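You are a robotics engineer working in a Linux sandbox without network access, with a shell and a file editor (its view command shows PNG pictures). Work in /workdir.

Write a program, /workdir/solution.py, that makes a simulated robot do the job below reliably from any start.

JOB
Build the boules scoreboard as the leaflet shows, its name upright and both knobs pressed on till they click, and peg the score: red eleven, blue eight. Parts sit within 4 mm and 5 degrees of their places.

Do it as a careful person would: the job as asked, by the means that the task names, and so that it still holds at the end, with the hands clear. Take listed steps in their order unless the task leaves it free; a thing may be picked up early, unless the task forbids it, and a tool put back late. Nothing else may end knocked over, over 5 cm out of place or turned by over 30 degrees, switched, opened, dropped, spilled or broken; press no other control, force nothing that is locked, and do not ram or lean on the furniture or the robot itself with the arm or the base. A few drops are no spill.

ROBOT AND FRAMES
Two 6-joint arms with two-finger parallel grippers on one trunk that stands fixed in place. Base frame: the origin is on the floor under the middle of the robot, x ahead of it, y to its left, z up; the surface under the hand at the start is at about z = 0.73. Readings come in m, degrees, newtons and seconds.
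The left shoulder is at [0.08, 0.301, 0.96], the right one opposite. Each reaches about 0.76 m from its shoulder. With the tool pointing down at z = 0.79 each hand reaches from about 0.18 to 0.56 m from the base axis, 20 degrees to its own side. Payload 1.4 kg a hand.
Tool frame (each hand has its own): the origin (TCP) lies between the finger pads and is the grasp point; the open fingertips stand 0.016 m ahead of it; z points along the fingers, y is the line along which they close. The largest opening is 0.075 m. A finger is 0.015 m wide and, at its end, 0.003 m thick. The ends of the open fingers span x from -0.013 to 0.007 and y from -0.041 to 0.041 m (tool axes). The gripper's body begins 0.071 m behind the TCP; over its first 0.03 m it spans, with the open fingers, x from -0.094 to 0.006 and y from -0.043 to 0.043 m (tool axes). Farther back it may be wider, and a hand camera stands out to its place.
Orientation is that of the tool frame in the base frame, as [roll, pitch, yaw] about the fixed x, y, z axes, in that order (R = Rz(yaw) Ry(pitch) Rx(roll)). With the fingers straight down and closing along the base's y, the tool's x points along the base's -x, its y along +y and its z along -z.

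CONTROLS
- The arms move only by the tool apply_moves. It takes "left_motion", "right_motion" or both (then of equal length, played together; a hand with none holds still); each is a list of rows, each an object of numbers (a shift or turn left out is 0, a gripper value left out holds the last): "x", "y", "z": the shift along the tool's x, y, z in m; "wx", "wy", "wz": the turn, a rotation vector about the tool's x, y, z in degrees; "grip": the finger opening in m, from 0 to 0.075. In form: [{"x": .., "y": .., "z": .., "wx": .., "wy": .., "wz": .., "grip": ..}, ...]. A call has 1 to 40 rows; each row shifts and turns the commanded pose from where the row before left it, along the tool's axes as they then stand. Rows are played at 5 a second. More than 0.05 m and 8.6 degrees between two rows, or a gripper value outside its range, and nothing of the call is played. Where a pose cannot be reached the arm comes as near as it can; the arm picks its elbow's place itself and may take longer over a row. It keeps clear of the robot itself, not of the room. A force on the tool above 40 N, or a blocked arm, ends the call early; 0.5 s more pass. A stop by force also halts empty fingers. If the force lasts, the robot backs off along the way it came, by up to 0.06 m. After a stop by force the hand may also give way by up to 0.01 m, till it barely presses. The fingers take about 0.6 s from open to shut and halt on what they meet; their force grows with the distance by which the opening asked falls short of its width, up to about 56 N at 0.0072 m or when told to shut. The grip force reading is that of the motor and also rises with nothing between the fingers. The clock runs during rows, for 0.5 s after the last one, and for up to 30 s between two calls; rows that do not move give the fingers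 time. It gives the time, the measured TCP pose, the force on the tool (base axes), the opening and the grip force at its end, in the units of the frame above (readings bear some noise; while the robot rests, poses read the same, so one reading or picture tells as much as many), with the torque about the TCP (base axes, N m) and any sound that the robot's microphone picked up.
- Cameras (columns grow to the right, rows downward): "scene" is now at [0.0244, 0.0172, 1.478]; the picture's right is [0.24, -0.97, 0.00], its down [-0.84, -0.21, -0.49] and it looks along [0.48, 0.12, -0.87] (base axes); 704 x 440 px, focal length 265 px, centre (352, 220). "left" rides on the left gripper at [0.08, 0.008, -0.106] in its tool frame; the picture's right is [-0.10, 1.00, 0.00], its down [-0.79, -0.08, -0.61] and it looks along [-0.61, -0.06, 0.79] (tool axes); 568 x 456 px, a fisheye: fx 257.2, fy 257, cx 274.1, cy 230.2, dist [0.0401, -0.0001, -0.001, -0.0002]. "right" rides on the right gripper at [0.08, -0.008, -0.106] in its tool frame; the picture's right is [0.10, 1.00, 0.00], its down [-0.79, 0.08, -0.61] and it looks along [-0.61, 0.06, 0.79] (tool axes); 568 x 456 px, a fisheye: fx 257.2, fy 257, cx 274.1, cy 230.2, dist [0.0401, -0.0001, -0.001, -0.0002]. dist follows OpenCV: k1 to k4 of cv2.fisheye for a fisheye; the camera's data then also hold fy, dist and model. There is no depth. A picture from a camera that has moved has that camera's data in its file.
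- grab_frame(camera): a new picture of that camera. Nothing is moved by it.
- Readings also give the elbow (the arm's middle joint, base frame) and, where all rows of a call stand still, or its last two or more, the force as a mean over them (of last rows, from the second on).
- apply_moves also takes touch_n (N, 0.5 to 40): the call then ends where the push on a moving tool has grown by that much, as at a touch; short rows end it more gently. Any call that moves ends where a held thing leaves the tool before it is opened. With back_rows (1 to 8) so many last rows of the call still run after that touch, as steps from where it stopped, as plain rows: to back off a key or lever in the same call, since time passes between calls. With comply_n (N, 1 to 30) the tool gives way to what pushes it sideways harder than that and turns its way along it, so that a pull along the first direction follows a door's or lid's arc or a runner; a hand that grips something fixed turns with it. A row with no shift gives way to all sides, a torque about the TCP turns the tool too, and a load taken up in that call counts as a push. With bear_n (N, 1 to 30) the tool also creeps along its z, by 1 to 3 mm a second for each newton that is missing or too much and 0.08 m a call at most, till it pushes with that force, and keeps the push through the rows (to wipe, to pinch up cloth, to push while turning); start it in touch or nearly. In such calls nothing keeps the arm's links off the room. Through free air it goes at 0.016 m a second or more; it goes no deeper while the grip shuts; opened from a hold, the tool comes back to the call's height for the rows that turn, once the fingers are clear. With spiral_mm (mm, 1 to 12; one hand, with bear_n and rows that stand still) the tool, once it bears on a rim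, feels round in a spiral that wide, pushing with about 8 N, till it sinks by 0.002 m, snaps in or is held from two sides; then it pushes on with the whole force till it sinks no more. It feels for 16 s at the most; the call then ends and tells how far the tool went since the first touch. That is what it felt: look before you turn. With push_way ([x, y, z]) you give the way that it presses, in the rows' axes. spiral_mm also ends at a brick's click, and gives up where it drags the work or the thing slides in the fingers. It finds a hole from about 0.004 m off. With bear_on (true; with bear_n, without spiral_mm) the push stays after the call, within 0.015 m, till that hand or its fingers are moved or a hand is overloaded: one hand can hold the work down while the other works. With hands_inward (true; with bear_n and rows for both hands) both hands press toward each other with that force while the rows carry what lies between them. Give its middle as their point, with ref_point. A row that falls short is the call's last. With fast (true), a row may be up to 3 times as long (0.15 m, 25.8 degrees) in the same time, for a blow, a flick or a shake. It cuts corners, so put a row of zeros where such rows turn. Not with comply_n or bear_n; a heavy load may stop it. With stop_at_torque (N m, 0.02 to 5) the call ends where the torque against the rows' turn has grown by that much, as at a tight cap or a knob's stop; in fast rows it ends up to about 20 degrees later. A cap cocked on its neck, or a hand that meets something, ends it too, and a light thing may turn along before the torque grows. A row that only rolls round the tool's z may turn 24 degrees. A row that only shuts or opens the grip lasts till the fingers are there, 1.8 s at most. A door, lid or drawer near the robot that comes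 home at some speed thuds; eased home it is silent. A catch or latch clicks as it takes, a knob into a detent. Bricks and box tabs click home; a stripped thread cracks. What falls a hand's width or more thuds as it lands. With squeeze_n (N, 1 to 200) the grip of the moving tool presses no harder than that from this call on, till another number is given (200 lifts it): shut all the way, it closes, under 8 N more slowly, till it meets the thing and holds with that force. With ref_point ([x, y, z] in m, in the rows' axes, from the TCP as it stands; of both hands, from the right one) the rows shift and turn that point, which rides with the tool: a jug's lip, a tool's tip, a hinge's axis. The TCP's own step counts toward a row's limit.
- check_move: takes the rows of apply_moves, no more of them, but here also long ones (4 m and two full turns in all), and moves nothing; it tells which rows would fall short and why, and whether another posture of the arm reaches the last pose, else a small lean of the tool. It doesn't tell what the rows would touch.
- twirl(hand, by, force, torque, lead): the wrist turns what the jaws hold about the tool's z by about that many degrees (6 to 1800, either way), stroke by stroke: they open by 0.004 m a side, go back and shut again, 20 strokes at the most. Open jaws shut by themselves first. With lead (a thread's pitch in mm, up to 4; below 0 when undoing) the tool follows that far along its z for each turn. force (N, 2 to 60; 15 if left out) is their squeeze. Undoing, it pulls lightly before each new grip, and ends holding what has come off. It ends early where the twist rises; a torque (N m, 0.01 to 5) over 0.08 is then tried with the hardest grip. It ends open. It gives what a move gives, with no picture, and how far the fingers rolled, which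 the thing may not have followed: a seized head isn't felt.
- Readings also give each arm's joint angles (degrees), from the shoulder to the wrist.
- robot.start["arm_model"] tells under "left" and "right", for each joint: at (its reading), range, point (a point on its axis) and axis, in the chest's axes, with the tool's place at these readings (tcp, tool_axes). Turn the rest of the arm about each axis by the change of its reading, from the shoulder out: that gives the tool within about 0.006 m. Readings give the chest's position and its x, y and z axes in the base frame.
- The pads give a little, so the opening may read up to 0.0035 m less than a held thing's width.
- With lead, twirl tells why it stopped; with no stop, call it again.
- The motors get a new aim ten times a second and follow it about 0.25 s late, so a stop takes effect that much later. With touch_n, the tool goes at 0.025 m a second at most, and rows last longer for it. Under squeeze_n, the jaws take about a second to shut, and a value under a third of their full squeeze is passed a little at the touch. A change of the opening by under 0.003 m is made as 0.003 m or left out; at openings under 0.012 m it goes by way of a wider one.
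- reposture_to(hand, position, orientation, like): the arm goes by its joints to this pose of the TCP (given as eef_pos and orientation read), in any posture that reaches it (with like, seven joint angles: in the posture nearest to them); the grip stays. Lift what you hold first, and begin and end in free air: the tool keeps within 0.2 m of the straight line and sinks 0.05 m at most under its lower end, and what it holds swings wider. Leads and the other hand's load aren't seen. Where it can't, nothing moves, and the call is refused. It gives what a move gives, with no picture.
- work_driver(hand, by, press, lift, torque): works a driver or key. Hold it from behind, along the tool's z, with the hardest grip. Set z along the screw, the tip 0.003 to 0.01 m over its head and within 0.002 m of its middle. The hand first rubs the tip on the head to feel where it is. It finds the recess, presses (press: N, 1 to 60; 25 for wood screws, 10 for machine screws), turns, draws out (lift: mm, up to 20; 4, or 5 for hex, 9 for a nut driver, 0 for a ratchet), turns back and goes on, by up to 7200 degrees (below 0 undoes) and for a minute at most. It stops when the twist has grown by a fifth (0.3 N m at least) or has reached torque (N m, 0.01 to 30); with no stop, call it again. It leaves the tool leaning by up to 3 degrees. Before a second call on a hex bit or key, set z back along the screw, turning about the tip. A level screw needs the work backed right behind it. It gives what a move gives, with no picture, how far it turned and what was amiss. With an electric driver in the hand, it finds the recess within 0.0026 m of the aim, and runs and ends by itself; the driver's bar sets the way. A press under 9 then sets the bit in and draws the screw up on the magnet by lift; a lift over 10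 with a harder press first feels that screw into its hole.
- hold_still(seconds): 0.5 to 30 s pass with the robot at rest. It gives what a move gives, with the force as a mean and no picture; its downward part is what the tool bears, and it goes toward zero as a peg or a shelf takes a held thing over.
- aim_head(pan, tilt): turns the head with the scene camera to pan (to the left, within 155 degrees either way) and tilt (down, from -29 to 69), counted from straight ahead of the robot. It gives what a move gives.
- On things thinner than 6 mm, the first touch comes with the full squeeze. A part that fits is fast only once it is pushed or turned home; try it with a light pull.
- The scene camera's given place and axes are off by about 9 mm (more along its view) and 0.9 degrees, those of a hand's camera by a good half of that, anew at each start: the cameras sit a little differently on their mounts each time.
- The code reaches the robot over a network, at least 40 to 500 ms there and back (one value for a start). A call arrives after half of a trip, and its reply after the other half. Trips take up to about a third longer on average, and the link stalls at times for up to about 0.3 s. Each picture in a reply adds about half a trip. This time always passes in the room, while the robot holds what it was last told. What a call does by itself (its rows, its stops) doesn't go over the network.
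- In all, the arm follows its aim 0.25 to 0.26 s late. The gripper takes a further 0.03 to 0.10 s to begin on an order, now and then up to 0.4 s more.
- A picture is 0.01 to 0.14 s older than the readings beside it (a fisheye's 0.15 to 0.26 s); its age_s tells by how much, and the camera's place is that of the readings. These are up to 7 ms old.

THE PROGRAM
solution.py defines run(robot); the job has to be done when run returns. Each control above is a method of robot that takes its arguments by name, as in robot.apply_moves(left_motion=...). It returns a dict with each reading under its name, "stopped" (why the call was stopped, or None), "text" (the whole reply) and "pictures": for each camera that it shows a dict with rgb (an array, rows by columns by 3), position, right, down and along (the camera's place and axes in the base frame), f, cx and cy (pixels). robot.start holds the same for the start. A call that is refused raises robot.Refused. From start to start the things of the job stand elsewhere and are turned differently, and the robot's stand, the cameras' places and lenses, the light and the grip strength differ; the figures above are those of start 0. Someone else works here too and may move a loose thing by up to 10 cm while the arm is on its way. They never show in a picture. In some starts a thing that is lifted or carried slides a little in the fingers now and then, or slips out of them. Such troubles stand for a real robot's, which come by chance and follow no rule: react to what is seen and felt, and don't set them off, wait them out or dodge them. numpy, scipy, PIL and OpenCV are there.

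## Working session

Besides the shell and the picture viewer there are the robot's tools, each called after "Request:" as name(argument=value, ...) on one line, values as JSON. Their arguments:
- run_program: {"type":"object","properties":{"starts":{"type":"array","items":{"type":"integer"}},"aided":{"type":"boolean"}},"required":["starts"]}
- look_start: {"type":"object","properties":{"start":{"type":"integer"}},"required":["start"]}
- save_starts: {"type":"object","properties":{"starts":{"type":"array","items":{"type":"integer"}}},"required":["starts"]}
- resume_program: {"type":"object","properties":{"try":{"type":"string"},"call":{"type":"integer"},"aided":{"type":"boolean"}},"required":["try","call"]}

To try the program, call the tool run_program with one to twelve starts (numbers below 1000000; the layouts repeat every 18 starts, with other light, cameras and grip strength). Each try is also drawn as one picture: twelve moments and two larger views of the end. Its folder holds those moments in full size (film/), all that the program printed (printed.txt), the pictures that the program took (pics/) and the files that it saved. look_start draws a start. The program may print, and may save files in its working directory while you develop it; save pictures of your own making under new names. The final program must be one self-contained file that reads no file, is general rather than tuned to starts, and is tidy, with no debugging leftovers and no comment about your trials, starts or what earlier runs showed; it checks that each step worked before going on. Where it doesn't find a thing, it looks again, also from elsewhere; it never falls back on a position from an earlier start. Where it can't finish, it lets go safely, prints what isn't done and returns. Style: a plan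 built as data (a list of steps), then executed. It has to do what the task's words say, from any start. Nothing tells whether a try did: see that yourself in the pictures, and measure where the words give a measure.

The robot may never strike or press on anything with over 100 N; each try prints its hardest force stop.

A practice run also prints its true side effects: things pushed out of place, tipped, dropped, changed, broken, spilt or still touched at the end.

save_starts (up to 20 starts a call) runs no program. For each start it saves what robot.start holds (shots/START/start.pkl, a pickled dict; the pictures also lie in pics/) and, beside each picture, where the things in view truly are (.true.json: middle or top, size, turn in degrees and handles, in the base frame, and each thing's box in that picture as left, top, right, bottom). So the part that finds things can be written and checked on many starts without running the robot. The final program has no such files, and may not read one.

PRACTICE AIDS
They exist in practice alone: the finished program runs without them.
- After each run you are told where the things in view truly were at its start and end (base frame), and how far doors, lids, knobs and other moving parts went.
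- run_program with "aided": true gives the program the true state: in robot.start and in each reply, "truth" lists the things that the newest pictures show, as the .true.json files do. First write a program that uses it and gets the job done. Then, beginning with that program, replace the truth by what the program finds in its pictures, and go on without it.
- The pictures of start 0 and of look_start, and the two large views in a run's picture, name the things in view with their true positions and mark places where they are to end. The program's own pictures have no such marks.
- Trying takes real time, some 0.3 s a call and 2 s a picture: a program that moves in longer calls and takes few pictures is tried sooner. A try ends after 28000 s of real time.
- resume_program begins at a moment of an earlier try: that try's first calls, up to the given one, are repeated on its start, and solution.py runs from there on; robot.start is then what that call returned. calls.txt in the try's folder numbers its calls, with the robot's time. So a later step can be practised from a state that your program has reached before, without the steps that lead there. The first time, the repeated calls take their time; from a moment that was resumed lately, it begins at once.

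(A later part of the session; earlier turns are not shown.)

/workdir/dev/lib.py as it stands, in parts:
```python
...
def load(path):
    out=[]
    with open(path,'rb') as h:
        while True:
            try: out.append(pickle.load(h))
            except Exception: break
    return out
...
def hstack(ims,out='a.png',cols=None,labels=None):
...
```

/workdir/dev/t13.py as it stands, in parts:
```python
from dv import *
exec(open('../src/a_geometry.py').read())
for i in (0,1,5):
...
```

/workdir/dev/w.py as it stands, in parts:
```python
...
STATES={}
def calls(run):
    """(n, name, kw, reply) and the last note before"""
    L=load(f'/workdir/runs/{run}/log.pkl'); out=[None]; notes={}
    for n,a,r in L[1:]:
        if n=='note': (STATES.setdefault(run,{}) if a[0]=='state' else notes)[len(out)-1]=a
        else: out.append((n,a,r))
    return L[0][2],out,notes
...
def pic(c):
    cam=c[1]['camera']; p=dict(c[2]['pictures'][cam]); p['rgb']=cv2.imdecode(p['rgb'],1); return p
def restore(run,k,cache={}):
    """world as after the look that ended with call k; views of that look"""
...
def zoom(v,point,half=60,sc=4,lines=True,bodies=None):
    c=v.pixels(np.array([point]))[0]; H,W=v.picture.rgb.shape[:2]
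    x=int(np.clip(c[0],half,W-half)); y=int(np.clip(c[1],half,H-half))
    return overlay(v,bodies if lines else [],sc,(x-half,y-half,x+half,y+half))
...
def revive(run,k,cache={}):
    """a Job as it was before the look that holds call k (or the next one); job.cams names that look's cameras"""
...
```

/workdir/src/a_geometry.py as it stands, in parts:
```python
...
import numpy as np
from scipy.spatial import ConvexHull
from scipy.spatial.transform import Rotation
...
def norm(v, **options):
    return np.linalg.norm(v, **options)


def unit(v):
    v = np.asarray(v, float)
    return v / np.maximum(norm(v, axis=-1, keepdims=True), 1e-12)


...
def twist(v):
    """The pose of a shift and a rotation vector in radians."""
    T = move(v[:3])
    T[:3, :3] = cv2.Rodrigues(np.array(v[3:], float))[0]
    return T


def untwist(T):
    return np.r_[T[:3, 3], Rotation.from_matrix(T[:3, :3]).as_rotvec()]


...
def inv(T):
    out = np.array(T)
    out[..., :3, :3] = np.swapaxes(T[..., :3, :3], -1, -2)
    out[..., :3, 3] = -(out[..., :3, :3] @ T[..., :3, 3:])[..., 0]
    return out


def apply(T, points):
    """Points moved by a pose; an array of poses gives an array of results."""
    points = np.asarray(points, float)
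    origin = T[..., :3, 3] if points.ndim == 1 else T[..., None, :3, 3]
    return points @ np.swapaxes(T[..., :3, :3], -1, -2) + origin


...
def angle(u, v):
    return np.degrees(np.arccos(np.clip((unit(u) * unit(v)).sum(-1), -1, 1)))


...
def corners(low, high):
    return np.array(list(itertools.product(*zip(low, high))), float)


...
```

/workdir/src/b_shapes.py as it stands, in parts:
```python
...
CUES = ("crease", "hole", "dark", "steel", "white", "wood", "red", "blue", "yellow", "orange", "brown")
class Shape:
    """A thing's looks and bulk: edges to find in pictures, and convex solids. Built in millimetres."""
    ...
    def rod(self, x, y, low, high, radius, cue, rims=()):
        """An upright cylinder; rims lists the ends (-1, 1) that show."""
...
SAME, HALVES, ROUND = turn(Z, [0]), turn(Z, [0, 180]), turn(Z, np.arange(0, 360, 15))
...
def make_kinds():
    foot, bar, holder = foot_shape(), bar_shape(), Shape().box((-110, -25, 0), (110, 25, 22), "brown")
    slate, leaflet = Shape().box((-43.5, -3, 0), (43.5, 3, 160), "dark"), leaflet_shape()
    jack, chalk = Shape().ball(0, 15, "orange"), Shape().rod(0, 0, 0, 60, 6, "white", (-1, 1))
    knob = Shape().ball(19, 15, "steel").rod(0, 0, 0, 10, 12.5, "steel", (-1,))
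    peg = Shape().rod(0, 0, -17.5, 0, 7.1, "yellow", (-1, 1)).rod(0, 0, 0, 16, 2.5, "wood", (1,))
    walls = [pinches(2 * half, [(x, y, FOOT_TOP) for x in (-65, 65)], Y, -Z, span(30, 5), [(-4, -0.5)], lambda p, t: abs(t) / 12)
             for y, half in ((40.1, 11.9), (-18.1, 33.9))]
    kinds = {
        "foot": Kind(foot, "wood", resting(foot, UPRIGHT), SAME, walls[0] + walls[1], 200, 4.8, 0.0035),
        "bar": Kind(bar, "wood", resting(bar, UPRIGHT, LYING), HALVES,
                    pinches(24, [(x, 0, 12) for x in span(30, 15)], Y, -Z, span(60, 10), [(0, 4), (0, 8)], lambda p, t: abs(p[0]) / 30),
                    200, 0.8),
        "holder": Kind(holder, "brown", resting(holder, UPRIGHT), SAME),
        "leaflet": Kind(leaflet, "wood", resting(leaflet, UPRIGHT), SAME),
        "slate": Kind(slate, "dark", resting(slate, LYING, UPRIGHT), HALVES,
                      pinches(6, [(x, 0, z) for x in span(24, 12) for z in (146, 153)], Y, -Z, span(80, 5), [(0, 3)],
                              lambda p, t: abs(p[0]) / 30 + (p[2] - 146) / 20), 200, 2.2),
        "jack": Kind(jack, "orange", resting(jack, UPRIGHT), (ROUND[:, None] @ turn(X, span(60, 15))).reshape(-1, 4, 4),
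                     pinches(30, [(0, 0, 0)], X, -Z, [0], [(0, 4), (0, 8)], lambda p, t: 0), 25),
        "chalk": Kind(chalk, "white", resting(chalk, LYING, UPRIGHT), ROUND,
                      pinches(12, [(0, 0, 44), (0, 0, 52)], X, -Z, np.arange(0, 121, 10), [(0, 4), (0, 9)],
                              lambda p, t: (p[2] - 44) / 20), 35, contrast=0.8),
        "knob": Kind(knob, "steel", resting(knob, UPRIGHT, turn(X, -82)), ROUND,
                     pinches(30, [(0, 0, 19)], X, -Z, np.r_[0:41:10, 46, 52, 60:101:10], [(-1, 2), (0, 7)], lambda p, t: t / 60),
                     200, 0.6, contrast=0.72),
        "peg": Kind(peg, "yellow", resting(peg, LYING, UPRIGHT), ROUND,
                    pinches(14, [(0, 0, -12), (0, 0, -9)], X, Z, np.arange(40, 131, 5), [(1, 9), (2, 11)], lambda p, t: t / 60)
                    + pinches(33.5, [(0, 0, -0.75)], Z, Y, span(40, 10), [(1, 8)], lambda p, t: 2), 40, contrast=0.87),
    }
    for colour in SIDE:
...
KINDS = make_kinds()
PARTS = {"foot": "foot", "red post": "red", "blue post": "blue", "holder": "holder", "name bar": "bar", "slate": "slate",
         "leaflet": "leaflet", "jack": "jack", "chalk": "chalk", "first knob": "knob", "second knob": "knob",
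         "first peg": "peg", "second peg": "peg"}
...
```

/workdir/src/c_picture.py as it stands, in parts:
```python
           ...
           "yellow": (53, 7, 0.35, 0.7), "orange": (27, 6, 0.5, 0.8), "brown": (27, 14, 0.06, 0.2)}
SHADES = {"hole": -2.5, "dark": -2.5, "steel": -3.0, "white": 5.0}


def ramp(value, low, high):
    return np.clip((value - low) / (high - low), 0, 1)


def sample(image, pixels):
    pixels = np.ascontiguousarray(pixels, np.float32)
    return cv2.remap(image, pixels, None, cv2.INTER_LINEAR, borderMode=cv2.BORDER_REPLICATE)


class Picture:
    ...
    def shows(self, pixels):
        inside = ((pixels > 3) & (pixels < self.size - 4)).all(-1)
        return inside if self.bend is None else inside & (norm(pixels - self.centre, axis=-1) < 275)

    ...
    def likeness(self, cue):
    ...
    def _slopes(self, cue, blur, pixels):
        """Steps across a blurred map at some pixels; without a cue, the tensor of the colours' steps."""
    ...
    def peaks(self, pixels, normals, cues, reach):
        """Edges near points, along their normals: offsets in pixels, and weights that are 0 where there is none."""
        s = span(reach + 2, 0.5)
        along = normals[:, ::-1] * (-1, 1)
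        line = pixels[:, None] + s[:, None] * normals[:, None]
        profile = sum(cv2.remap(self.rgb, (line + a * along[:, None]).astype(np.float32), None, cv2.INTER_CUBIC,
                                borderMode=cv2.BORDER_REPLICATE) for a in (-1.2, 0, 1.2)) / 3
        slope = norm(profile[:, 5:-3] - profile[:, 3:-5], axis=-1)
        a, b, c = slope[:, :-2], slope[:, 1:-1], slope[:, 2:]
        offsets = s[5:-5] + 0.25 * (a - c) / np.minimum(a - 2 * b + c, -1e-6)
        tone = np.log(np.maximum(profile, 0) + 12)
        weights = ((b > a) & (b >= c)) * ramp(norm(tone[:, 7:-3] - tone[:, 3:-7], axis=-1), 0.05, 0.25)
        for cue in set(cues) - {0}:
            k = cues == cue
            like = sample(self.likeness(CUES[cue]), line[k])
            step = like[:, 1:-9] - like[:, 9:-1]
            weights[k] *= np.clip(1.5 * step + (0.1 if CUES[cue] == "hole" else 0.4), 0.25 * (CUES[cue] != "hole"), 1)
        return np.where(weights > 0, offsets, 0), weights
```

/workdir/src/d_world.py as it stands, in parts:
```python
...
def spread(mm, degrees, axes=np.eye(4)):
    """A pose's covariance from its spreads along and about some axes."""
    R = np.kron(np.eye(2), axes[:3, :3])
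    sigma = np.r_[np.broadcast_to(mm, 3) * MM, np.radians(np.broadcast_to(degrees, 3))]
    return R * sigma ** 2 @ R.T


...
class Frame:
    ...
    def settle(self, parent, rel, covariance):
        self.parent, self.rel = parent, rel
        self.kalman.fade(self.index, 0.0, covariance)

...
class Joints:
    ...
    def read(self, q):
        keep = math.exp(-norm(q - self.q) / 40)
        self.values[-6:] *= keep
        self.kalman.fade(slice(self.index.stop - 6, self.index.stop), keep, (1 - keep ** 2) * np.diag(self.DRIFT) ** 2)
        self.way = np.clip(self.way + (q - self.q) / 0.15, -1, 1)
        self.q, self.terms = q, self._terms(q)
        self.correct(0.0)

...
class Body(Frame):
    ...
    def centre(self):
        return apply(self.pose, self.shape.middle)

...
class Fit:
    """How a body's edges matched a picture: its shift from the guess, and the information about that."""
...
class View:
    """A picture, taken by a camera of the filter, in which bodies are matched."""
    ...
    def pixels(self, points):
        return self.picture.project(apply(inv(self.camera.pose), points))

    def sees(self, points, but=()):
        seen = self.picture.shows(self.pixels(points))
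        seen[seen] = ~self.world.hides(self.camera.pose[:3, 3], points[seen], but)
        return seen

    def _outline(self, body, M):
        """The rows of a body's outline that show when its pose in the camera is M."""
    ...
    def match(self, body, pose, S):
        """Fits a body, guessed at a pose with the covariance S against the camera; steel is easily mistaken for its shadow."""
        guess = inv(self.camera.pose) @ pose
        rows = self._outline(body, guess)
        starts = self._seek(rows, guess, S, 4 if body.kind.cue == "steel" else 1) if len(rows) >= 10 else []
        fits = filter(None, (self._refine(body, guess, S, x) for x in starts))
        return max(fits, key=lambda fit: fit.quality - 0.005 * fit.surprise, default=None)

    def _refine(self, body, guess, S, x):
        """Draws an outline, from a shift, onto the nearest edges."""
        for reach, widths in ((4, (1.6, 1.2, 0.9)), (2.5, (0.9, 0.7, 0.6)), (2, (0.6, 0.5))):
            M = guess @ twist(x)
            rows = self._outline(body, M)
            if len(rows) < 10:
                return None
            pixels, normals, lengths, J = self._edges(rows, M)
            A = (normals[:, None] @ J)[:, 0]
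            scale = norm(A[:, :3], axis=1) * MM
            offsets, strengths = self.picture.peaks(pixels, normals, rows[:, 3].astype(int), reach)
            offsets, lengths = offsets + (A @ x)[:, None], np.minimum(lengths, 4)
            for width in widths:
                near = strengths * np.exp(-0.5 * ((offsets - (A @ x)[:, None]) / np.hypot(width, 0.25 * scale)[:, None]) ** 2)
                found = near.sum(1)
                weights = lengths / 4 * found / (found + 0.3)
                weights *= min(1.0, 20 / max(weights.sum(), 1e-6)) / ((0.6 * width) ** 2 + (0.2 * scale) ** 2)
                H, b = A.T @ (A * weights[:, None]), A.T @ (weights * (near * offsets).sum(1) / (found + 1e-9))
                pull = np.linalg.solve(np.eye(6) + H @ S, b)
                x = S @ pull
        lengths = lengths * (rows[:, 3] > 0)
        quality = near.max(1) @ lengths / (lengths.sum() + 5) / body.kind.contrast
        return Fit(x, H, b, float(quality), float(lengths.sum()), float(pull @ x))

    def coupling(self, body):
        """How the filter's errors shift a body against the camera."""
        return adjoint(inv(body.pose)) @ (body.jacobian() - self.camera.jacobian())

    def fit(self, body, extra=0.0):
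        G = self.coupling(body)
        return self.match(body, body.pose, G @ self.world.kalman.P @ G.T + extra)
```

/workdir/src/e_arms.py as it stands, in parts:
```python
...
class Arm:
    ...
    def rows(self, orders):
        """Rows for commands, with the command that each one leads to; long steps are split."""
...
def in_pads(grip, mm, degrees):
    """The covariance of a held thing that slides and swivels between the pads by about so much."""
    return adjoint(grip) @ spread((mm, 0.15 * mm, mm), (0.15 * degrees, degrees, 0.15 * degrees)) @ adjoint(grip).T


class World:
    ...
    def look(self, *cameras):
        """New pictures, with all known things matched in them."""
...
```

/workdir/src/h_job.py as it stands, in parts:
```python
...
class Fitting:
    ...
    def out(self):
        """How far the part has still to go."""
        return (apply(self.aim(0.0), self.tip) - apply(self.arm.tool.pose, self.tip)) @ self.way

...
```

```bash
cd /workdir/dev; cat > u14.py <<'E'
from w import *
ims=[]
for a in sys.argv[2:]:
    run,k,name=a.split(':'); w,V=restore('016_start'+run if len(run)<3 else run,int(k)); b=[b for n,b in w.things.items() if n.replace(' ','').startswith(name)][0]; half=int(sys.argv[1])
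    for v in V:
        if not v.sees(b.centre[None],[b])[0] and len(V)>1 and not v.picture.shows(v.pixels(b.centre[None]))[0]: continue
        im=np.vstack([cv2.resize(zoom(v,b.centre,half,130/half,l),(260,260)) for l in (False,True)]); im=np.clip(im*1.3,0,255).astype(np.uint8); cv2.putText(im,run+':'+k,(3,14),0,0.5,(255,0,255),1); ims.append(im)
hstack(ims,cols=min(6,len(ims)))
E
python u14.py 40 18:537:firstp 18:544:firstp 19:531:firstp 19:543:firstp 25:720:firstp 25:730:firstp 33:349:chalk 18:447:chalk 25:645:chalk
```

```text
(no output)
```

View /workdir/pics/a.png

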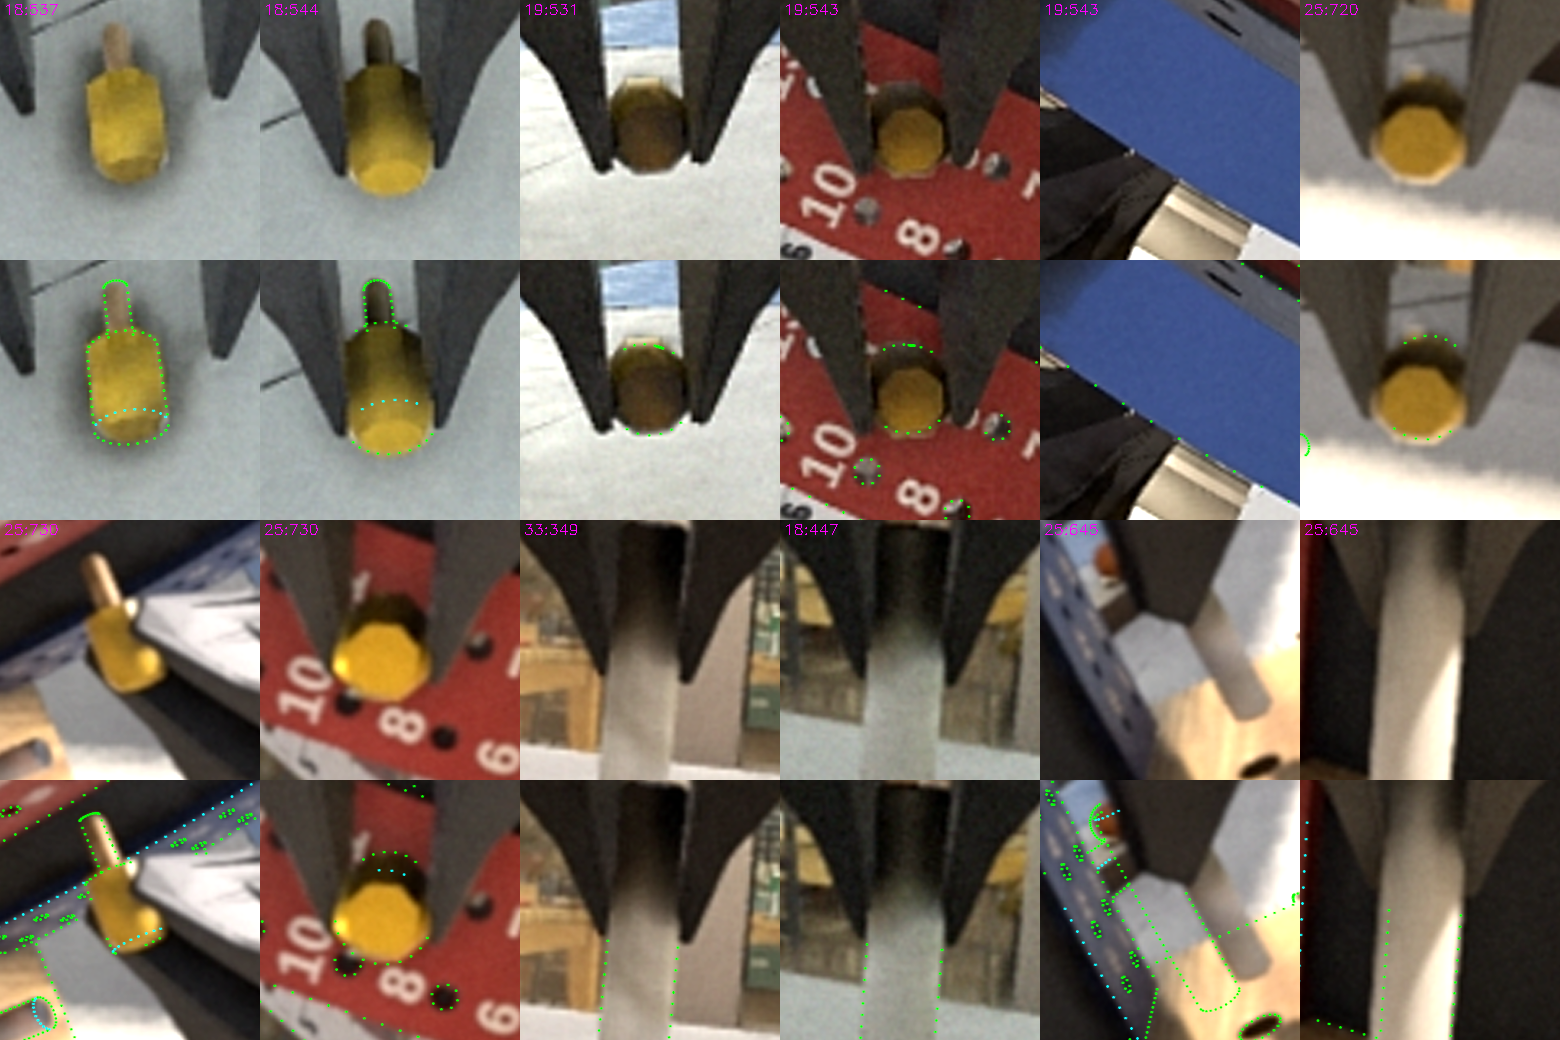

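```bash
cd /workdir; for r in 19 22 33 35 21; do grep "! take.*isn't where" runs/016_start$r/trace.txt | awk -v r=$r '{print r":"$1, $7,$8}'; done; cd dev; python - <<'E'
import subprocess,re
args=[]
for r in (19,22,33,35):
    for l in open('/workdir/runs/016_start%d/trace.txt'%r):
        if '! take' in l and "isn't where" in l: args.append('%d:%s:%s'%(r,l.split()[0],'chalk' if 'chalk' in l else 'secondk'))
subprocess.run(['python','u14.py','70']+args+['21:1234:chalk','21:1240:chalk','21:1244:chalk'])
E
L=1 W=150 ./tr 016_start21 1225 1250
```

```text
19:401 chalk isn't
19:647 second peg
22:343 second knob
22:429 chalk isn't
33:264 second knob
33:327 chalk isn't
35:358 chalk isn't
1225 gl [-0.3 -0.9 1.6] deg 0.2 
1226 gl [0.9 -0.5 1.9] deg 0.3 
1227 gl [0.8 -0.4 2] deg 0.3 
1228 gl [-1.2 -0.3 -0.5] deg 0.5 
1229 fingers 0.0 -> 11.0 force 30
1230 gl [-2 0.7 -4.5] deg 0.6 
1232 look right hold 86 leaf 75 jack 67 chal 50 
1232 insert chalk short 0 strength 13
1235 observe left   
1240 search second peg False 
1240 look left,right foot 70/58 rpos 91/87 bpos 57/82 hold 86 nbar 16 leaf 65 jack 65 chal 60/60 fpeg 35 speg 7 chalk off [11.11 -12.33 25.58] rot [-2
1240 ! settle Trouble('out of reach')
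1240 ! insert Trouble('out of reach')
1240 ! bring Trouble('out of reach')
1240 ! place Trouble('out of reach')
1242 search second peg False 
1242 look right foot 58 rpos 87 bpos 84 hold 86 leaf 66 jack 63 chal 67 speg 4 chalk off [9.57 -10.14 27.42] rot [-27.62 -20.04 0.42]
1242 place chalk
1242 bring chalk
1242 put right 
1248 look right chal 92 
1250 se2 [-0.4 1.2 -3] deg 0.34 trim [0.2 -0.7 0.6 -0.2 0 0.2]
```

View /workdir/pics/a.png

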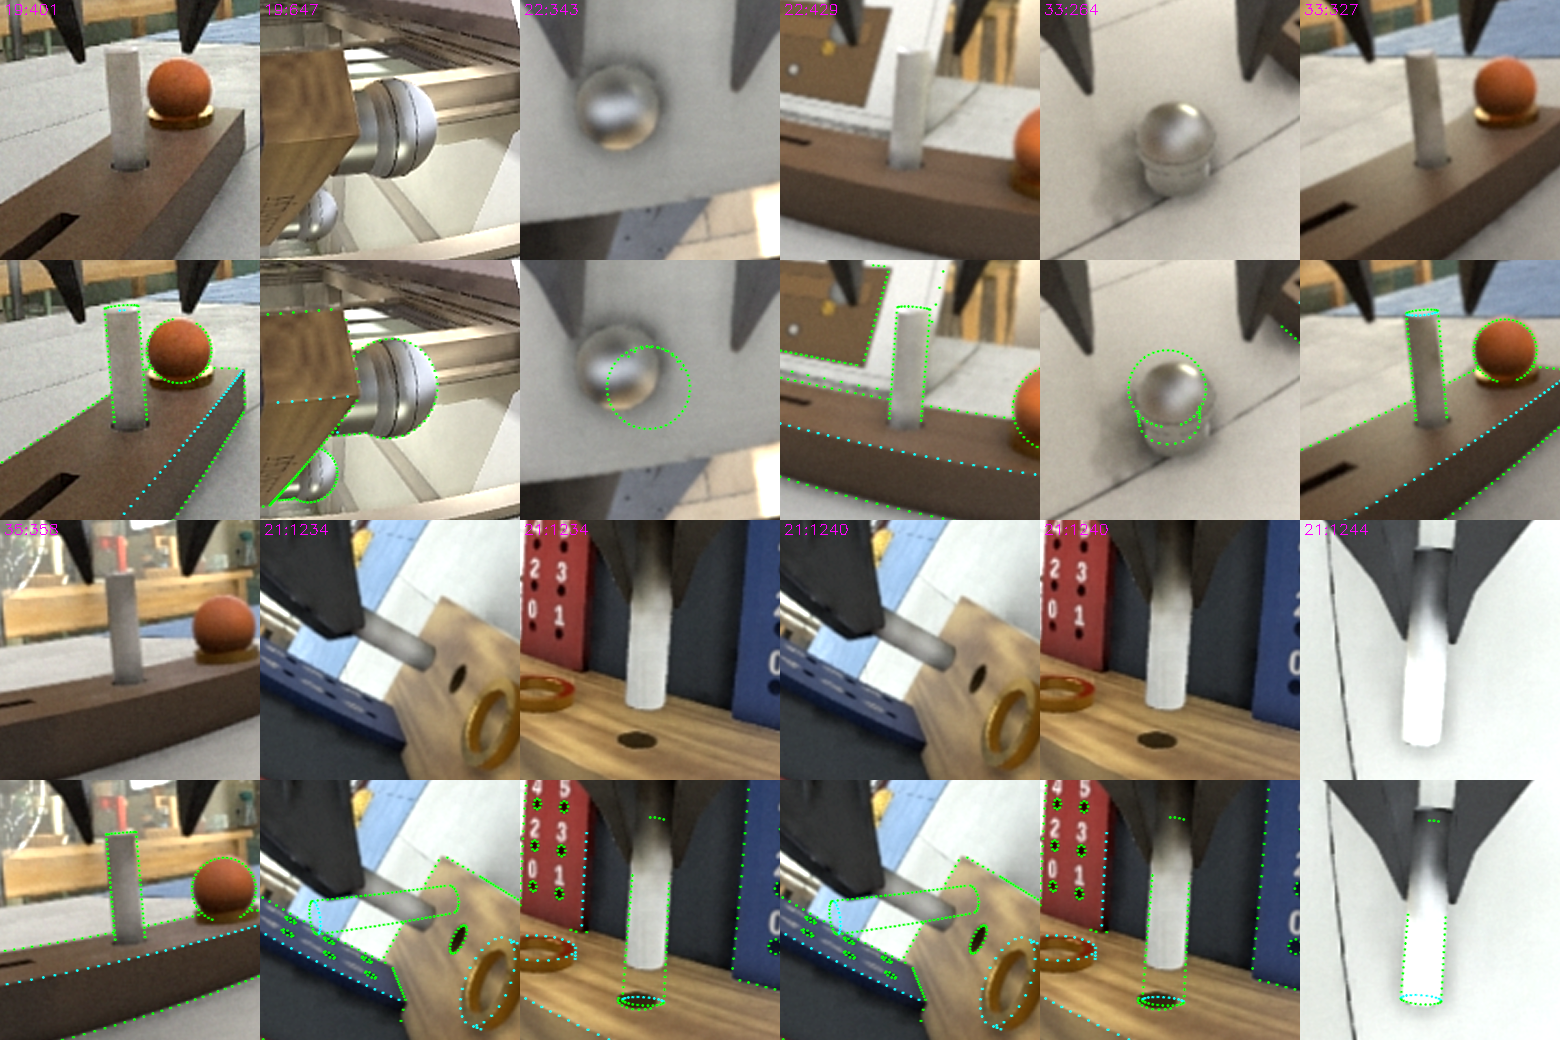

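```bash
cd /workdir; cp -r src /tmp/src_016; python - <<'E'
import re
def sub(f,a,b,n=1):
    s=open(f).read(); assert s.count(a)>=1,(f,a); open(f,'w').write(s.replace(a,b,n))
sub('src/d_world.py','''        """Draws an outline, from a shift, onto the nearest edges."""
        for reach, widths in ((4, (1.6, 1.2, 0.9)), (2.5, (0.9, 0.7, 0.6)), (2, (0.6, 0.5))):
            M = guess @ twist(x)
''','''        """Draws an outline, from a shift, onto the nearest edges; a seventh unknown lets it swell or shrink a little."""
        S, x = block_diag(S, 1.0), np.r_[x, 0.0]
        for reach, widths in ((4, (1.6, 1.2, 0.9)), (2.5, (0.9, 0.7, 0.6)), (2, (0.6, 0.5))):
            M = guess @ twist(x[:6])
''')
sub('src/d_world.py','''            offsets, lengths = offsets + (A @ x)[:, None], np.minimum(lengths, 4)
''','''            offsets, lengths = offsets + (A @ x[:6])[:, None], np.minimum(lengths, 4)
            A = np.c_[A, np.hypot(0.25, 0.2 * scale) * (rows[:, 3] > 0)]
''')
sub('src/d_world.py','''        return Fit(x, H, b, float(quality), float(lengths.sum()), float(pull @ x))
''','''        tie = H[:6, 6] / (H[6, 6] + 1)
        return Fit(x[:6], H[:6, :6] - np.outer(tie, H[6, :6]), b[:6] - tie * b[6], float(quality), float(lengths.sum()), float(pull @ x))
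''')
sub('src/d_world.py','''    def fit(self, body, extra=0.0):
        G = self.coupling(body)
        return self.match(body, body.pose, G @ self.world.kalman.P @ G.T + extra)''','''    def doubt(self, body):
        G = self.coupling(body)
        return G @ self.world.kalman.P @ G.T

    def fit(self, body, extra=0.0):
        return self.match(body, body.pose, self.doubt(body) + extra)''')
sub('src/a_geometry.py','from scipy.spatial import ConvexHull','from scipy.linalg import block_diag\nfrom scipy.spatial import ConvexHull')
sub('src/b_shapes.py','peg = Shape().rod(0, 0, -17.5, 0, 7.1, "yellow", (-1, 1)).rod(0, 0, 0, 16, 2.5, "wood", (1,))',
 'peg = Shape().rod(0, 0, -15.7, 0, 7.2, "yellow", (-1, 1)).rod(0, 0, -17.3, -15.7, 5.6, "yellow", (-1,)).rod(0, 0, 0, 16, 2.5, "wood", (1,))')
E
cd dev; cat > mk.py <<'E'
"""Caches looks with a load: the world after the other things were tracked, and its views."""
from w import *
import copy
def one(run):
    st,C,N=calls(run); SS=STATES[run]; out=[]; last=None; n=0
    for j in sorted(SS):
        _,cams,S=SS[j]; L=[(l,g) for l,b,g in S['loads'] if l]
        if not L or L[0][0]=='foot': continue
        n=n+1 if last is not None and np.allclose(last,L[0][1]) else 0; last=L[0][1]
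        small=PARTS[L[0][0]] in('knob','chalk','peg')
        if n>5 or (not small and n not in (1,)) or sum(o['name']==L[0][0] for o in out)>=12: continue
        job=revive(run,j+1); w=job.world; arm=[a for a in w.arms if a.load][0]; b=arm.load
        b.settle(arm.tool,inv(arm.grip),in_pads(arm.grip,1.5,2)+spread(.3,.8))
        b.known=False
        V=w.look(*job.cams); b.known=True
        datas=[pic(c) for c in C[j+2:j+2+len(cams)]]
        for d in datas: d['rgb']=cv2.imencode('.png',d['rgb'])[1]
        w.robot=None
        out.append(dict(run=run,k=j+1+len(cams),name=b.name,n=n,world=pickle.dumps(w),cams=cams,datas=datas))
    pickle.dump(out,open('/tmp/held_%s.pkl'%run,'wb')); return run,len(out)
if __name__=='__main__':
    from multiprocessing import Pool
    for o in Pool(2,maxtasksperchild=1).imap(one,sys.argv[1:]): print(o,flush=True)
E
time python mk.py 016_start{18,19,21,22,23,25,26,29,33,35}
```

```text
multiprocessing.pool.RemoteTraceback: 
"""
Traceback (most recent call last):
  File "/workdir/dev/mk.py", line 15, in one
    V=w.look(*job.cams); b.known=True
  File "/workdir/src/e_arms.py", line 202, in look
    self.track(view)
    ~~~~~~~~~~^^^^^^
  File "/workdir/src/e_arms.py", line 210, in track
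    fits = [(view.fit(body), body) for body in self.known()]
             ~~~~~~~~^^^^^^
  File "/workdir/src/d_world.py", line 266, in fit
    return self.match(body, body.pose, self.doubt(body) + extra)
           ~~~~~~~~~~^^^^^^^^^^^^^^^^^^^^^^^^^^^^^^^^^^^^^^^^^^^
  File "/workdir/src/d_world.py", line 228, in match
    return max(fits, key=lambda fit: fit.quality - 0.005 * fit.surprise, default=None)
  File "/workdir/src/d_world.py", line 227, in <genexpr>
    fits = filter(None, (self._refine(body, guess, S, x) for x in starts))
                         ~~~~~~~~~~~~^^^^^^^^^^^^^^^^^^^
  File "/workdir/src/d_world.py", line 250, in _refine
    pull = np.linalg.solve(np.eye(6) + H @ S, b)
                           ~~~~~~~~~~^~~~~~~
ValueError: operands could not be broadcast together with shapes (6,6) (7,7) 
"""

The above exception was the direct cause of the following exception:

Traceback (most recent call last):
  File "/workdir/dev/mk.py", line 23, in <module>
    for o in Pool(2,maxtasksperchild=1).imap(one,sys.argv[1:]): print(o,flush=True)
             ~~~~~~~~~~~~~~~~~~~~~~~~~~~~~~~^^^^^^^^^^^^^^^^^^
ValueError: operands could not be broadcast together with shapes (6,6) (7,7) 

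real	0m2.162s
user	0m1.398s
sys	0m0.695s
```

```bash
cd /workdir; sed -i 's/pull = np.linalg.solve(np.eye(6) + H @ S, b)/pull = np.linalg.solve(np.eye(7) + H @ S, b)/' src/d_world.py; cd dev; time python mk.py 016_start{18,19,21,22,23,25,26,29,33,35}; du -sh /tmp/held_*
```

```text
('016_start18', 36)
('016_start19', 29)
('016_start21', 20)
('016_start22', 29)
('016_start23', 2)
('016_start25', 24)
('016_start26', 24)
('016_start29', 25)
('016_start33', 16)
('016_start35', 25)
68M	/tmp/held_016_start18.pkl
57M	/tmp/held_016_start19.pkl
37M	/tmp/held_016_start21.pkl
56M	/tmp/held_016_start22.pkl
3.8M	/tmp/held_016_start23.pkl
47M	/tmp/held_016_start25.pkl
45M	/tmp/held_016_start26.pkl
49M	/tmp/held_016_start29.pkl
32M	/tmp/held_016_start33.pkl
49M	/tmp/held_016_start35.pkl
real	2m3.843s
user	3m30.368s
sys	0m3.651s
```

```bash
cd /workdir/dev; cat > hb.py <<'E'
from w import *
def cases(run):
    for c in pickle.load(open('/tmp/held_%s.pkl'%run,'rb')):
        w=pickle.loads(c['world'])
        for b in w.things.values(): b.kind=KINDS[PARTS[b.name]]; b.shape=b.kind.shape
        V=[View(w,w.cameras[cam],dict(d,rgb=cv2.imdecode(d['rgb'],1))) for cam,d in zip(c['cams'],c['datas'])]
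        arm=[a for a in w.arms if a.load][0]
        V.sort(key=lambda v:v.camera is not arm.camera)
        yield c,w,arm,arm.load,V
def clutter(v,b,pose):
    M=inv(v.camera.pose)@pose; rows=v._outline(b,M); m=b.shape.middle
    P=np.vstack([m+t*(rows[:,:3]-m) for t in (0.75,0.5,0.25)]); P=apply(pose,P); P=P[v.sees(P,[b])]
    if len(P)<5: return (0,0)
    px=v.pixels(P)[None]; xx,xy,yy=v.picture._slopes(None,1.0,px); g=np.sqrt(xx+yy)[0]
    return float(ramp(g,0.15,0.4).mean()),float(1-sample(v.picture.likeness('plain'),px).mean())
def chain(b,V,pose,S,D):
    sur=0
    for v in V:
        f=v.match(b,pose,S+D[v])
        if f and f.length>20 and f.quality>0.33:
            K=S@np.linalg.inv(S+D[v]+1e-12*np.eye(6))
            pose,S,sur=pose@twist(f.shift),np.linalg.solve(np.eye(6)+S@f.H,S),sur+f.surprise
    return pose,sur
def feats(b,V,pose,D):
    out=[]
    for v in V:
        f=v.match(b,pose,D[v]+spread(.3,.3))
        out.append((f.quality,f.length,*clutter(v,b,pose@twist(f.shift))) if f else (0,0,0,0))
    return out
def dist(b,A,B):
    P=[(0,0,b.shape.blocks[0][0][2]),(0,0,b.shape.blocks[-1][1][2]),(0,0,0)] if b.kind.twins is ROUND else corners(*b.shape.blocks[0])
    return norm(apply(A,np.array(P))-apply(B,np.array(P)),axis=1).max()*1e3
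def one(run):
    R=[]; rnd=np.random.default_rng(0)
    for c,w,arm,b,V in cases(run):
        S0=in_pads(arm.grip,1.5,2)+spread(.3,.8); b.settle(b.parent,b.rel,spread(0.01,0.01)); D={v:v.doubt(b) for v in V}
        p0,s0=chain(b,V,b.pose,S0,D); r=dict(id='%s:%d'%(run[-2:],c['k']),name=b.name,h0=(dist(b,b.pose,p0),s0,feats(b,V,p0,D)),h1=[],g1=[])
        for sc in (1,2.5):
            for order in ([V] if len(V)==1 else [V,V[::-1]]):
                p,s=chain(b,order,b.pose,in_pads(arm.grip,4*sc,7*sc),D); r['h1'].append((dist(b,p0,p),s,feats(b,V,p,D),sc))
        d=unit(rnd.normal(size=2))*0.006; bad=p0@arm.grip@twist(np.r_[d[0],0,d[1],0,np.radians(rnd.choice([-10,10])),0])@inv(arm.grip)
        p,s=chain(b,V,bad,in_pads(arm.grip,1.5,1.5),D); r['g0']=(dist(b,p0,p),s,feats(b,V,p,D))
        for sc in (1,2.5):
            for order in ([V] if len(V)==1 else [V,V[::-1]]):
                p,s=chain(b,order,bad,in_pads(arm.grip,4*sc,7*sc),D); r['g1'].append((dist(b,p0,p),s,feats(b,V,p,D),sc))
        R.append(r)
    return R
RUNS=['016_start%d'%k for k in (18,19,21,22,23,25,26,29,33,35)]
if __name__=='__main__':
    from multiprocessing import Pool
    pickle.dump(sum(Pool(2).map(one,RUNS,1),[]),open('/tmp/hb_%s.pkl'%sys.argv[1],'wb'))
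E
time python hb.py a; cat > hb2.py <<'E'
import pickle,sys,numpy as np
R=pickle.load(open('/tmp/hb_%s.pkl'%sys.argv[1],'rb'))
F=lambda h:'%4.1f s%2.0f '%h[:2]+' '.join('q%3.0f l%3.0f c%2.0f p%2.0f'%(100*f[0],f[1],100*f[2],100*f[3]) for f in h[2])
mer=lambda h:sum((f[0]-.4)*np.sqrt(min(f[1],400)) for f in h[2])
for r in R:
    if sys.argv[2] in r['name']:
        far=[h for h in r['h1'] if h[0]>4]
        if far:
            h=max(far,key=mer)
            if mer(h)>mer(r['h0'])-0.3: print(r['id'],F(r['h0']),'|',F(h),'| %.1f'%(mer(h)-mer(r['h0'])))
E
python hb2.py a knob; echo; python hb2.py a chalk; echo; python hb2.py a peg
```

```text
19:374  1.1 s 2 q 83 l167 c 9 p13 q 48 l 55 c31 p40 |  4.8 s 5 q 84 l163 c10 p15 q 48 l 57 c31 p39 | 0.0
22:368  5.3 s14 q 64 l126 c15 p26 |  7.4 s12 q 76 l108 c17 p26 | 1.0
22:400  4.8 s17 q 63 l169 c 7 p34 q 58 l 37 c 0 p 0 |  6.7 s 7 q 70 l151 c 9 p33 q 55 l 58 c 0 p 0 | 0.6
26:318  0.5 s 0 q103 l112 c21 p14 |  6.9 s 1 q101 l147 c26 p17 | 0.7
29:770  0.7 s10 q 61 l132 c 8 p50 q 43 l 85 c26 p 3 | 13.9 s15 q 69 l168 c 6 p53 q 46 l 63 c17 p100 | 1.4
29:789  1.4 s 4 q 60 l119 c10 p62 q 18 l106 c16 p 9 | 18.0 s16 q 26 l108 c22 p53 q 56 l135 c16 p36 | 0.4
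29:875  2.2 s 5 q 81 l120 c29 p 9 |  4.2 s 1 q 84 l120 c28 p10 | 0.3
29:922  2.7 s 5 q 59 l144 c14 p51 | 22.4 s 4 q 63 l 85 c19 p31 | -0.2

18:451  2.3 s 3 q110 l164 c 2 p 4 q  0 l  0 c 0 p 0 |  5.2 s 3 q111 l150 c 3 p 4 q  0 l  0 c 0 p 0 | -0.2
18:464  2.2 s 3 q114 l136 c 2 p 7 q  0 l  0 c 0 p 0 |  4.2 s 0 q113 l150 c 2 p 7 q  0 l  0 c 0 p 0 | 0.3
18:472  0.7 s 1 q110 l154 c 1 p 6 q  0 l  0 c 0 p 0 |  4.3 s 3 q111 l147 c 2 p 6 q  0 l  0 c 0 p 0 | -0.0
21:1240  0.5 s 1 q111 l127 c 0 p 5 q 22 l103 c15 p 0 | 19.3 s37 q103 l119 c 1 p 4 q 53 l208 c11 p41 | 2.5
21:1242  0.4 s 1 q111 l127 c 0 p 5 |  8.5 s 7 q112 l120 c 0 p 3 | -0.2
26:392  2.1 s 4 q 80 l 35 c35 p 0 q 48 l 87 c 9 p 1 | 12.7 s12 q 82 l 33 c 5 p 0 q 55 l105 c12 p 3 | 0.7
33:349  2.6 s 3 q 49 l130 c 1 p11 |  9.9 s 5 q 64 l175 c 1 p 7 | 2.1
33:370  4.7 s10 q 60 l 60 c12 p40 q 96 l 23 c25 p 8 |  4.1 s 6 q 70 l 60 c 9 p53 q 95 l 23 c27 p16 | 0.8

19:539  0.9 s 1 q 64 l 60 c13 p100 q  0 l  0 c 0 p 0 |  4.2 s 2 q 60 l 66 c20 p100 q  0 l  0 c 0 p 0 | -0.2
21:208  3.5 s 7 q 66 l107 c26 p100 |  5.7 s 5 q 67 l 87 c26 p100 | -0.1
22:534  2.0 s 7 q 62 l 85 c12 p100 |  5.3 s 1 q 78 l 63 c13 p100 | 0.9
22:610  1.5 s 2 q 40 l 61 c18 p100 |  5.4 s 1 q 50 l 61 c15 p100 | 0.8
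real	1m56.021s
user	3m27.146s
sys	0m0.737s
```

```bash
cd /workdir/dev; cat > hb3.py <<'E'
import pickle,sys,numpy as np
R=pickle.load(open('/tmp/hb_%s.pkl'%sys.argv[1],'rb'))
for pen in (0.05,0.1):
  mer=lambda h:sum((f[0]-.4)*np.sqrt(min(f[1],400)) for f in h[2])-pen*h[1]
  for kind in ('knob','chalk','peg','post','slate','bar','jack'):
    S=[r for r in R if kind in r['name']]; line='%-6s n=%3d q0 %.2f/%.2f d0 %.1f/%.1f'%(kind,len(S),*np.percentile([r['h0'][2][0][0] for r in S],[10,50]),*np.percentile([r['h0'][0] for r in S],[50,90]))
    for margin in (0.5,1,1.5,2):
        false=0; err=[]
        for r in S:
            h=max(r['h1'],key=mer); false+=mer(h)>mer(r['h0'])+margin and h[0]>4
            h=max(r['g1'],key=mer); err.append(h[0] if mer(h)>mer(r['g0'])+margin else r['g0'][0])
        line+=' | m%.1f false %d fixed %.2f'%(margin,false,np.mean(np.array(err)<4))
    print(line)
  print()
E
python hb3.py a; cd ..; python - <<'E'
def sub(f,a,b,n=1):
    s=open(f).read(); assert s.count(a)>=1,(f,a); open(f,'w').write(s.replace(a,b,n))
sub('src/c_picture.py','''0.25 * (CUES[cue] != "hole"), 1)''','''CONTRARY.get(CUES[cue], 0.25), 1)''')
sub('src/c_picture.py','''"white": 5.0}
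''','''"white": 5.0}
CONTRARY = {"hole": 0.0, "steel": 0.5, "white": 0.75}      # the weight of an edge whose shades run the wrong way
''')
E
cd dev; python hb.py b; python hb3.py b
```

```text
knob   n= 86 q0 0.65/0.86 d0 1.0/2.7 | m0.5 false 4 fixed 0.86 | m1.0 false 3 fixed 0.86 | m1.5 false 0 fixed 0.84 | m2.0 false 0 fixed 0.83
chalk  n= 32 q0 0.46/0.99 d0 2.2/3.8 | m0.5 false 4 fixed 0.47 | m1.0 false 1 fixed 0.47 | m1.5 false 1 fixed 0.41 | m2.0 false 1 fixed 0.38
peg    n= 60 q0 0.50/0.70 d0 1.5/5.1 | m0.5 false 2 fixed 0.65 | m1.0 false 1 fixed 0.60 | m1.5 false 0 fixed 0.53 | m2.0 false 0 fixed 0.48
post   n= 24 q0 0.59/0.79 d0 1.3/4.1 | m0.5 false 0 fixed 1.00 | m1.0 false 0 fixed 1.00 | m1.5 false 0 fixed 1.00 | m2.0 false 0 fixed 1.00
slate  n=  9 q0 0.80/0.84 d0 1.8/4.6 | m0.5 false 0 fixed 1.00 | m1.0 false 0 fixed 1.00 | m1.5 false 0 fixed 1.00 | m2.0 false 0 fixed 1.00
bar    n= 13 q0 0.70/0.79 d0 1.6/3.8 | m0.5 false 0 fixed 0.92 | m1.0 false 0 fixed 0.92 | m1.5 false 0 fixed 0.92 | m2.0 false 0 fixed 0.92
jack   n=  6 q0 0.62/0.72 d0 1.1/1.5 | m0.5 false 0 fixed 0.67 | m1.0 false 0 fixed 0.67 | m1.5 false 0 fixed 0.50 | m2.0 false 0 fixed 0.50

knob   n= 86 q0 0.65/0.86 d0 1.0/2.7 | m0.5 false 5 fixed 0.85 | m1.0 false 2 fixed 0.84 | m1.5 false 1 fixed 0.85 | m2.0 false 0 fixed 0.84
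chalk  n= 32 q0 0.46/0.99 d0 2.2/3.8 | m0.5 false 3 fixed 0.47 | m1.0 false 2 fixed 0.47 | m1.5 false 1 fixed 0.41 | m2.0 false 0 fixed 0.41
peg    n= 60 q0 0.50/0.70 d0 1.5/5.1 | m0.5 false 2 fixed 0.67 | m1.0 false 1 fixed 0.63 | m1.5 false 1 fixed 0.57 | m2.0 false 0 fixed 0.55
post   n= 24 q0 0.59/0.79 d0 1.3/4.1 | m0.5 false 0 fixed 1.00 | m1.0 false 0 fixed 1.00 | m1.5 false 0 fixed 1.00 | m2.0 false 0 fixed 1.00
slate  n=  9 q0 0.80/0.84 d0 1.8/4.6 | m0.5 false 0 fixed 1.00 | m1.0 false 0 fixed 1.00 | m1.5 false 0 fixed 1.00 | m2.0 false 0 fixed 1.00
bar    n= 13 q0 0.70/0.79 d0 1.6/3.8 | m0.5 false 0 fixed 0.92 | m1.0 false 0 fixed 0.92 | m1.5 false 0 fixed 0.92 | m2.0 false 0 fixed 0.92
jack   n=  6 q0 0.62/0.72 d0 1.1/1.5 | m0.5 false 0 fixed 0.67 | m1.0 false 0 fixed 0.67 | m1.5 false 0 fixed 0.67 | m2.0 false 0 fixed 0.67

knob   n= 86 q0 0.74/0.94 d0 1.1/2.6 | m0.5 false 3 fixed 0.87 | m1.0 false 2 fixed 0.87 | m1.5 false 2 fixed 0.88 | m2.0 false 1 fixed 0.85
chalk  n= 32 q0 0.73/0.99 d0 2.1/4.0 | m0.5 false 4 fixed 0.44 | m1.0 false 4 fixed 0.41 | m1.5 false 4 fixed 0.41 | m2.0 false 2 fixed 0.34
peg    n= 60 q0 0.50/0.70 d0 1.5/5.1 | m0.5 false 2 fixed 0.65 | m1.0 false 1 fixed 0.60 | m1.5 false 0 fixed 0.53 | m2.0 false 0 fixed 0.48
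post   n= 24 q0 0.59/0.79 d0 1.3/4.1 | m0.5 false 0 fixed 1.00 | m1.0 false 0 fixed 1.00 | m1.5 false 0 fixed 1.00 | m2.0 false 0 fixed 1.00
slate  n=  9 q0 0.80/0.84 d0 1.8/4.6 | m0.5 false 0 fixed 1.00 | m1.0 false 0 fixed 1.00 | m1.5 false 0 fixed 1.00 | m2.0 false 0 fixed 1.00
bar    n= 13 q0 0.70/0.79 d0 1.6/3.8 | m0.5 false 0 fixed 0.92 | m1.0 false 0 fixed 0.92 | m1.5 false 0 fixed 0.92 | m2.0 false 0 fixed 0.92
jack   n=  6 q0 0.62/0.72 d0 1.1/1.5 | m0.5 false 0 fixed 0.67 | m1.0 false 0 fixed 0.67 | m1.5 false 0 fixed 0.50 | m2.0 false 0 fixed 0.50

knob   n= 86 q0 0.74/0.94 d0 1.1/2.6 | m0.5 false 3 fixed 0.85 | m1.0 false 2 fixed 0.86 | m1.5 false 2 fixed 0.85 | m2.0 false 2 fixed 0.85
chalk  n= 32 q0 0.73/0.99 d0 2.1/4.0 | m0.5 false 4 fixed 0.41 | m1.0 false 4 fixed 0.38 | m1.5 false 4 fixed 0.38 | m2.0 false 3 fixed 0.34
peg    n= 60 q0 0.50/0.70 d0 1.5/5.1 | m0.5 false 2 fixed 0.67 | m1.0 false 1 fixed 0.63 | m1.5 false 1 fixed 0.57 | m2.0 false 0 fixed 0.55
post   n= 24 q0 0.59/0.79 d0 1.3/4.1 | m0.5 false 0 fixed 1.00 | m1.0 false 0 fixed 1.00 | m1.5 false 0 fixed 1.00 | m2.0 false 0 fixed 1.00
slate  n=  9 q0 0.80/0.84 d0 1.8/4.6 | m0.5 false 0 fixed 1.00 | m1.0 false 0 fixed 1.00 | m1.5 false 0 fixed 1.00 | m2.0 false 0 fixed 1.00
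bar    n= 13 q0 0.70/0.79 d0 1.6/3.8 | m0.5 false 0 fixed 0.92 | m1.0 false 0 fixed 0.92 | m1.5 false 0 fixed 0.92 | m2.0 false 0 fixed 0.92
jack   n=  6 q0 0.62/0.72 d0 1.1/1.5 | m0.5 false 0 fixed 0.67 | m1.0 false 0 fixed 0.67 | m1.5 false 0 fixed 0.67 | m2.0 false 0 fixed 0.67
```

```bash
cd /workdir; sed -i 's/CONTRARY = {"hole": 0.0, "steel": 0.5, "white": 0.75}     /CONTRARY = {"hole": 0.0, "white": 0.7}      /' src/c_picture.py; sed -i 's/, 35, contrast=0.8),/, 35),/' src/b_shapes.py; cd dev; cat > hb4.py <<'E'
from hb import *
np.set_printoptions(precision=1,suppress=True,linewidth=200)
ims=[]
for run in RUNS:
    for c,w,arm,b,V in cases(run):
        if sys.argv[1] in b.name and c['n']<int(sys.argv[2]):
            S0=in_pads(arm.grip,1.5,2)+spread(.3,.8); b.settle(b.parent,b.rel,spread(0.01,0.01)); D={v:v.doubt(b) for v in V}
            P=b.pose; p0,s0=chain(b,V,P,S0,D); d=untwist(inv(P)@p0); R=b.rel[:3,:3]
            print(run[-2:],c['k'],c['n'],'tilt %3.0f'%angle(R[:,2],Z),'x' if R[0,2]>0 else '-',R@d[:3]*1e3,np.degrees(R@d[3:]),'s %.0f'%s0,[(round(f[0],2),round(f[1])) for f in feats(b,V,p0,D)])
            if len(ims)<16 and s0>float(sys.argv[3]):
                v=V[0]; a=zoom(v,b.centre,int(sys.argv[4]),3); b.rel=b.rel@twist(d); im=np.vstack([cv2.resize(i,(200,200)) for i in (zoom(v,b.centre,int(sys.argv[4]),3,False),a,zoom(v,b.centre,int(sys.argv[4]),3))]); cv2.putText(im,run[-2:]+':%d'%c['k'],(3,14),0,0.5,(255,0,255),1); ims.append(im)
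hstack(ims[:8],cols=8)
E
python hb4.py peg 1 4 30
```

```text
18 544 0 tilt  90 - [ 0.9 -0.2 -0. ] [0.  1.9 0.2] s 1 [(0.89, 139)]
18 570 0 tilt  90 - [0.1 0.1 0.5] [-0.   1.2 -0.5] s 1 [(0.87, 100)]
18 617 0 tilt  90 - [0.8 0.1 0.6] [-0.   0.7 -0.4] s 1 [(0.82, 123)]
18 646 0 tilt  65 - [-0.1 -0.4  1. ] [-0.  -0.1 -0.2] s 2 [(0.71, 118)]
18 674 0 tilt  85 x [-0.3  0.  -1.6] [-0.   1.6  0. ] s 2 [(0.79, 142)]
18 705 0 tilt  75 - [ 1.1 -0.1  0.5] [0.1 2.2 0.4] s 2 [(0.84, 127)]
19 503 0 tilt  90 - [ 0.9  0.1 -1.2] [-0.   3.6 -0. ] s 5 [(0.94, 130)]
19 531 0 tilt  45 - [ 0.8 -0.2  0.4] [0.3 1.9 0.3] s 1 [(0.41, 60)]
19 582 0 tilt  40 x [ 2.  -0.2 -1.3] [ 0.   0.9 -0. ] s 2 [(0.76, 68)]
19 604 0 tilt  45 - [ 0.9 -0.4  0.4] [-0.1  1.8 -0.1] s 3 [(0.73, 67)]
19 672 0 tilt  45 - [ 0.5  0.2 -0.1] [0.2 1.  0.2] s 1 [(0.62, 66)]
21 63 0 tilt  50 - [ 0.5 -0.   0.2] [-0.2 -1.4 -0.2] s 1 [(0.59, 58)]
21 208 0 tilt  54 - [-2.8 -0.1 -0.7] [0.2 2.4 0.3] s 7 [(0.66, 107)]
22 534 0 tilt  45 - [ 1.2 -0.6  1.2] [-0.3  0.8 -0.4] s 7 [(0.62, 85)]
22 583 0 tilt  90 - [-0.7 -0.5 -0.8] [-1.8 -0.2  2.9] s 18 [(0.91, 145)]
22 610 0 tilt  45 - [-0.5 -0.1  1.1] [-0.3 -1.7 -0.3] s 2 [(0.4, 61)]
25 720 0 tilt  45 - [1.6 0.3 0.3] [0.1 2.4 0.2] s 2 [(0.78, 69)]
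25 767 0 tilt  40 - [ 1.7 -0.3  0.9] [-0.2  2.5 -0.2] s 3 [(0.84, 71)]
25 796 0 tilt  45 - [ 0.   0.3 -0.3] [ 0.4 -2.   0.4] s 2 [(0.78, 68)]
26 35 0 tilt  85 - [ 0.3 -0.2  0.5] [ 0.   2.2 -0. ] s 1 [(0.94, 101)]
26 479 0 tilt  45 - [ 0.4 -0.5 -0.5] [-0.1  0.2 -0.2] s 2 [(0.69, 72)]
26 529 0 tilt  80 x [ 0. -0.  0.] [0. 0. 0.] s 0 [(0, 0)]
26 559 0 tilt  40 x [ 2.6  0.2 -0.7] [-0.5  0.1  0.4] s 4 [(0.8, 62)]
35 459 0 tilt  90 - [ 0.3  0.6 -0.3] [ 0.1  0.1 -0.7] s 3 [(0.89, 152)]
35 488 0 tilt  45 - [ 0.4 -0.5  0.3] [-0.6  1.  -0.7] s 4 [(0.7, 80)]
35 546 0 tilt  55 x [ 0.8  0.4 -0.1] [ 0.  -2.2 -0. ] s 3 [(0.94, 92)]
35 570 0 tilt  74 x [2.9 0.3 1.3] [-0.1  0.1  0.2] s 6 [(0.75, 138)]
```

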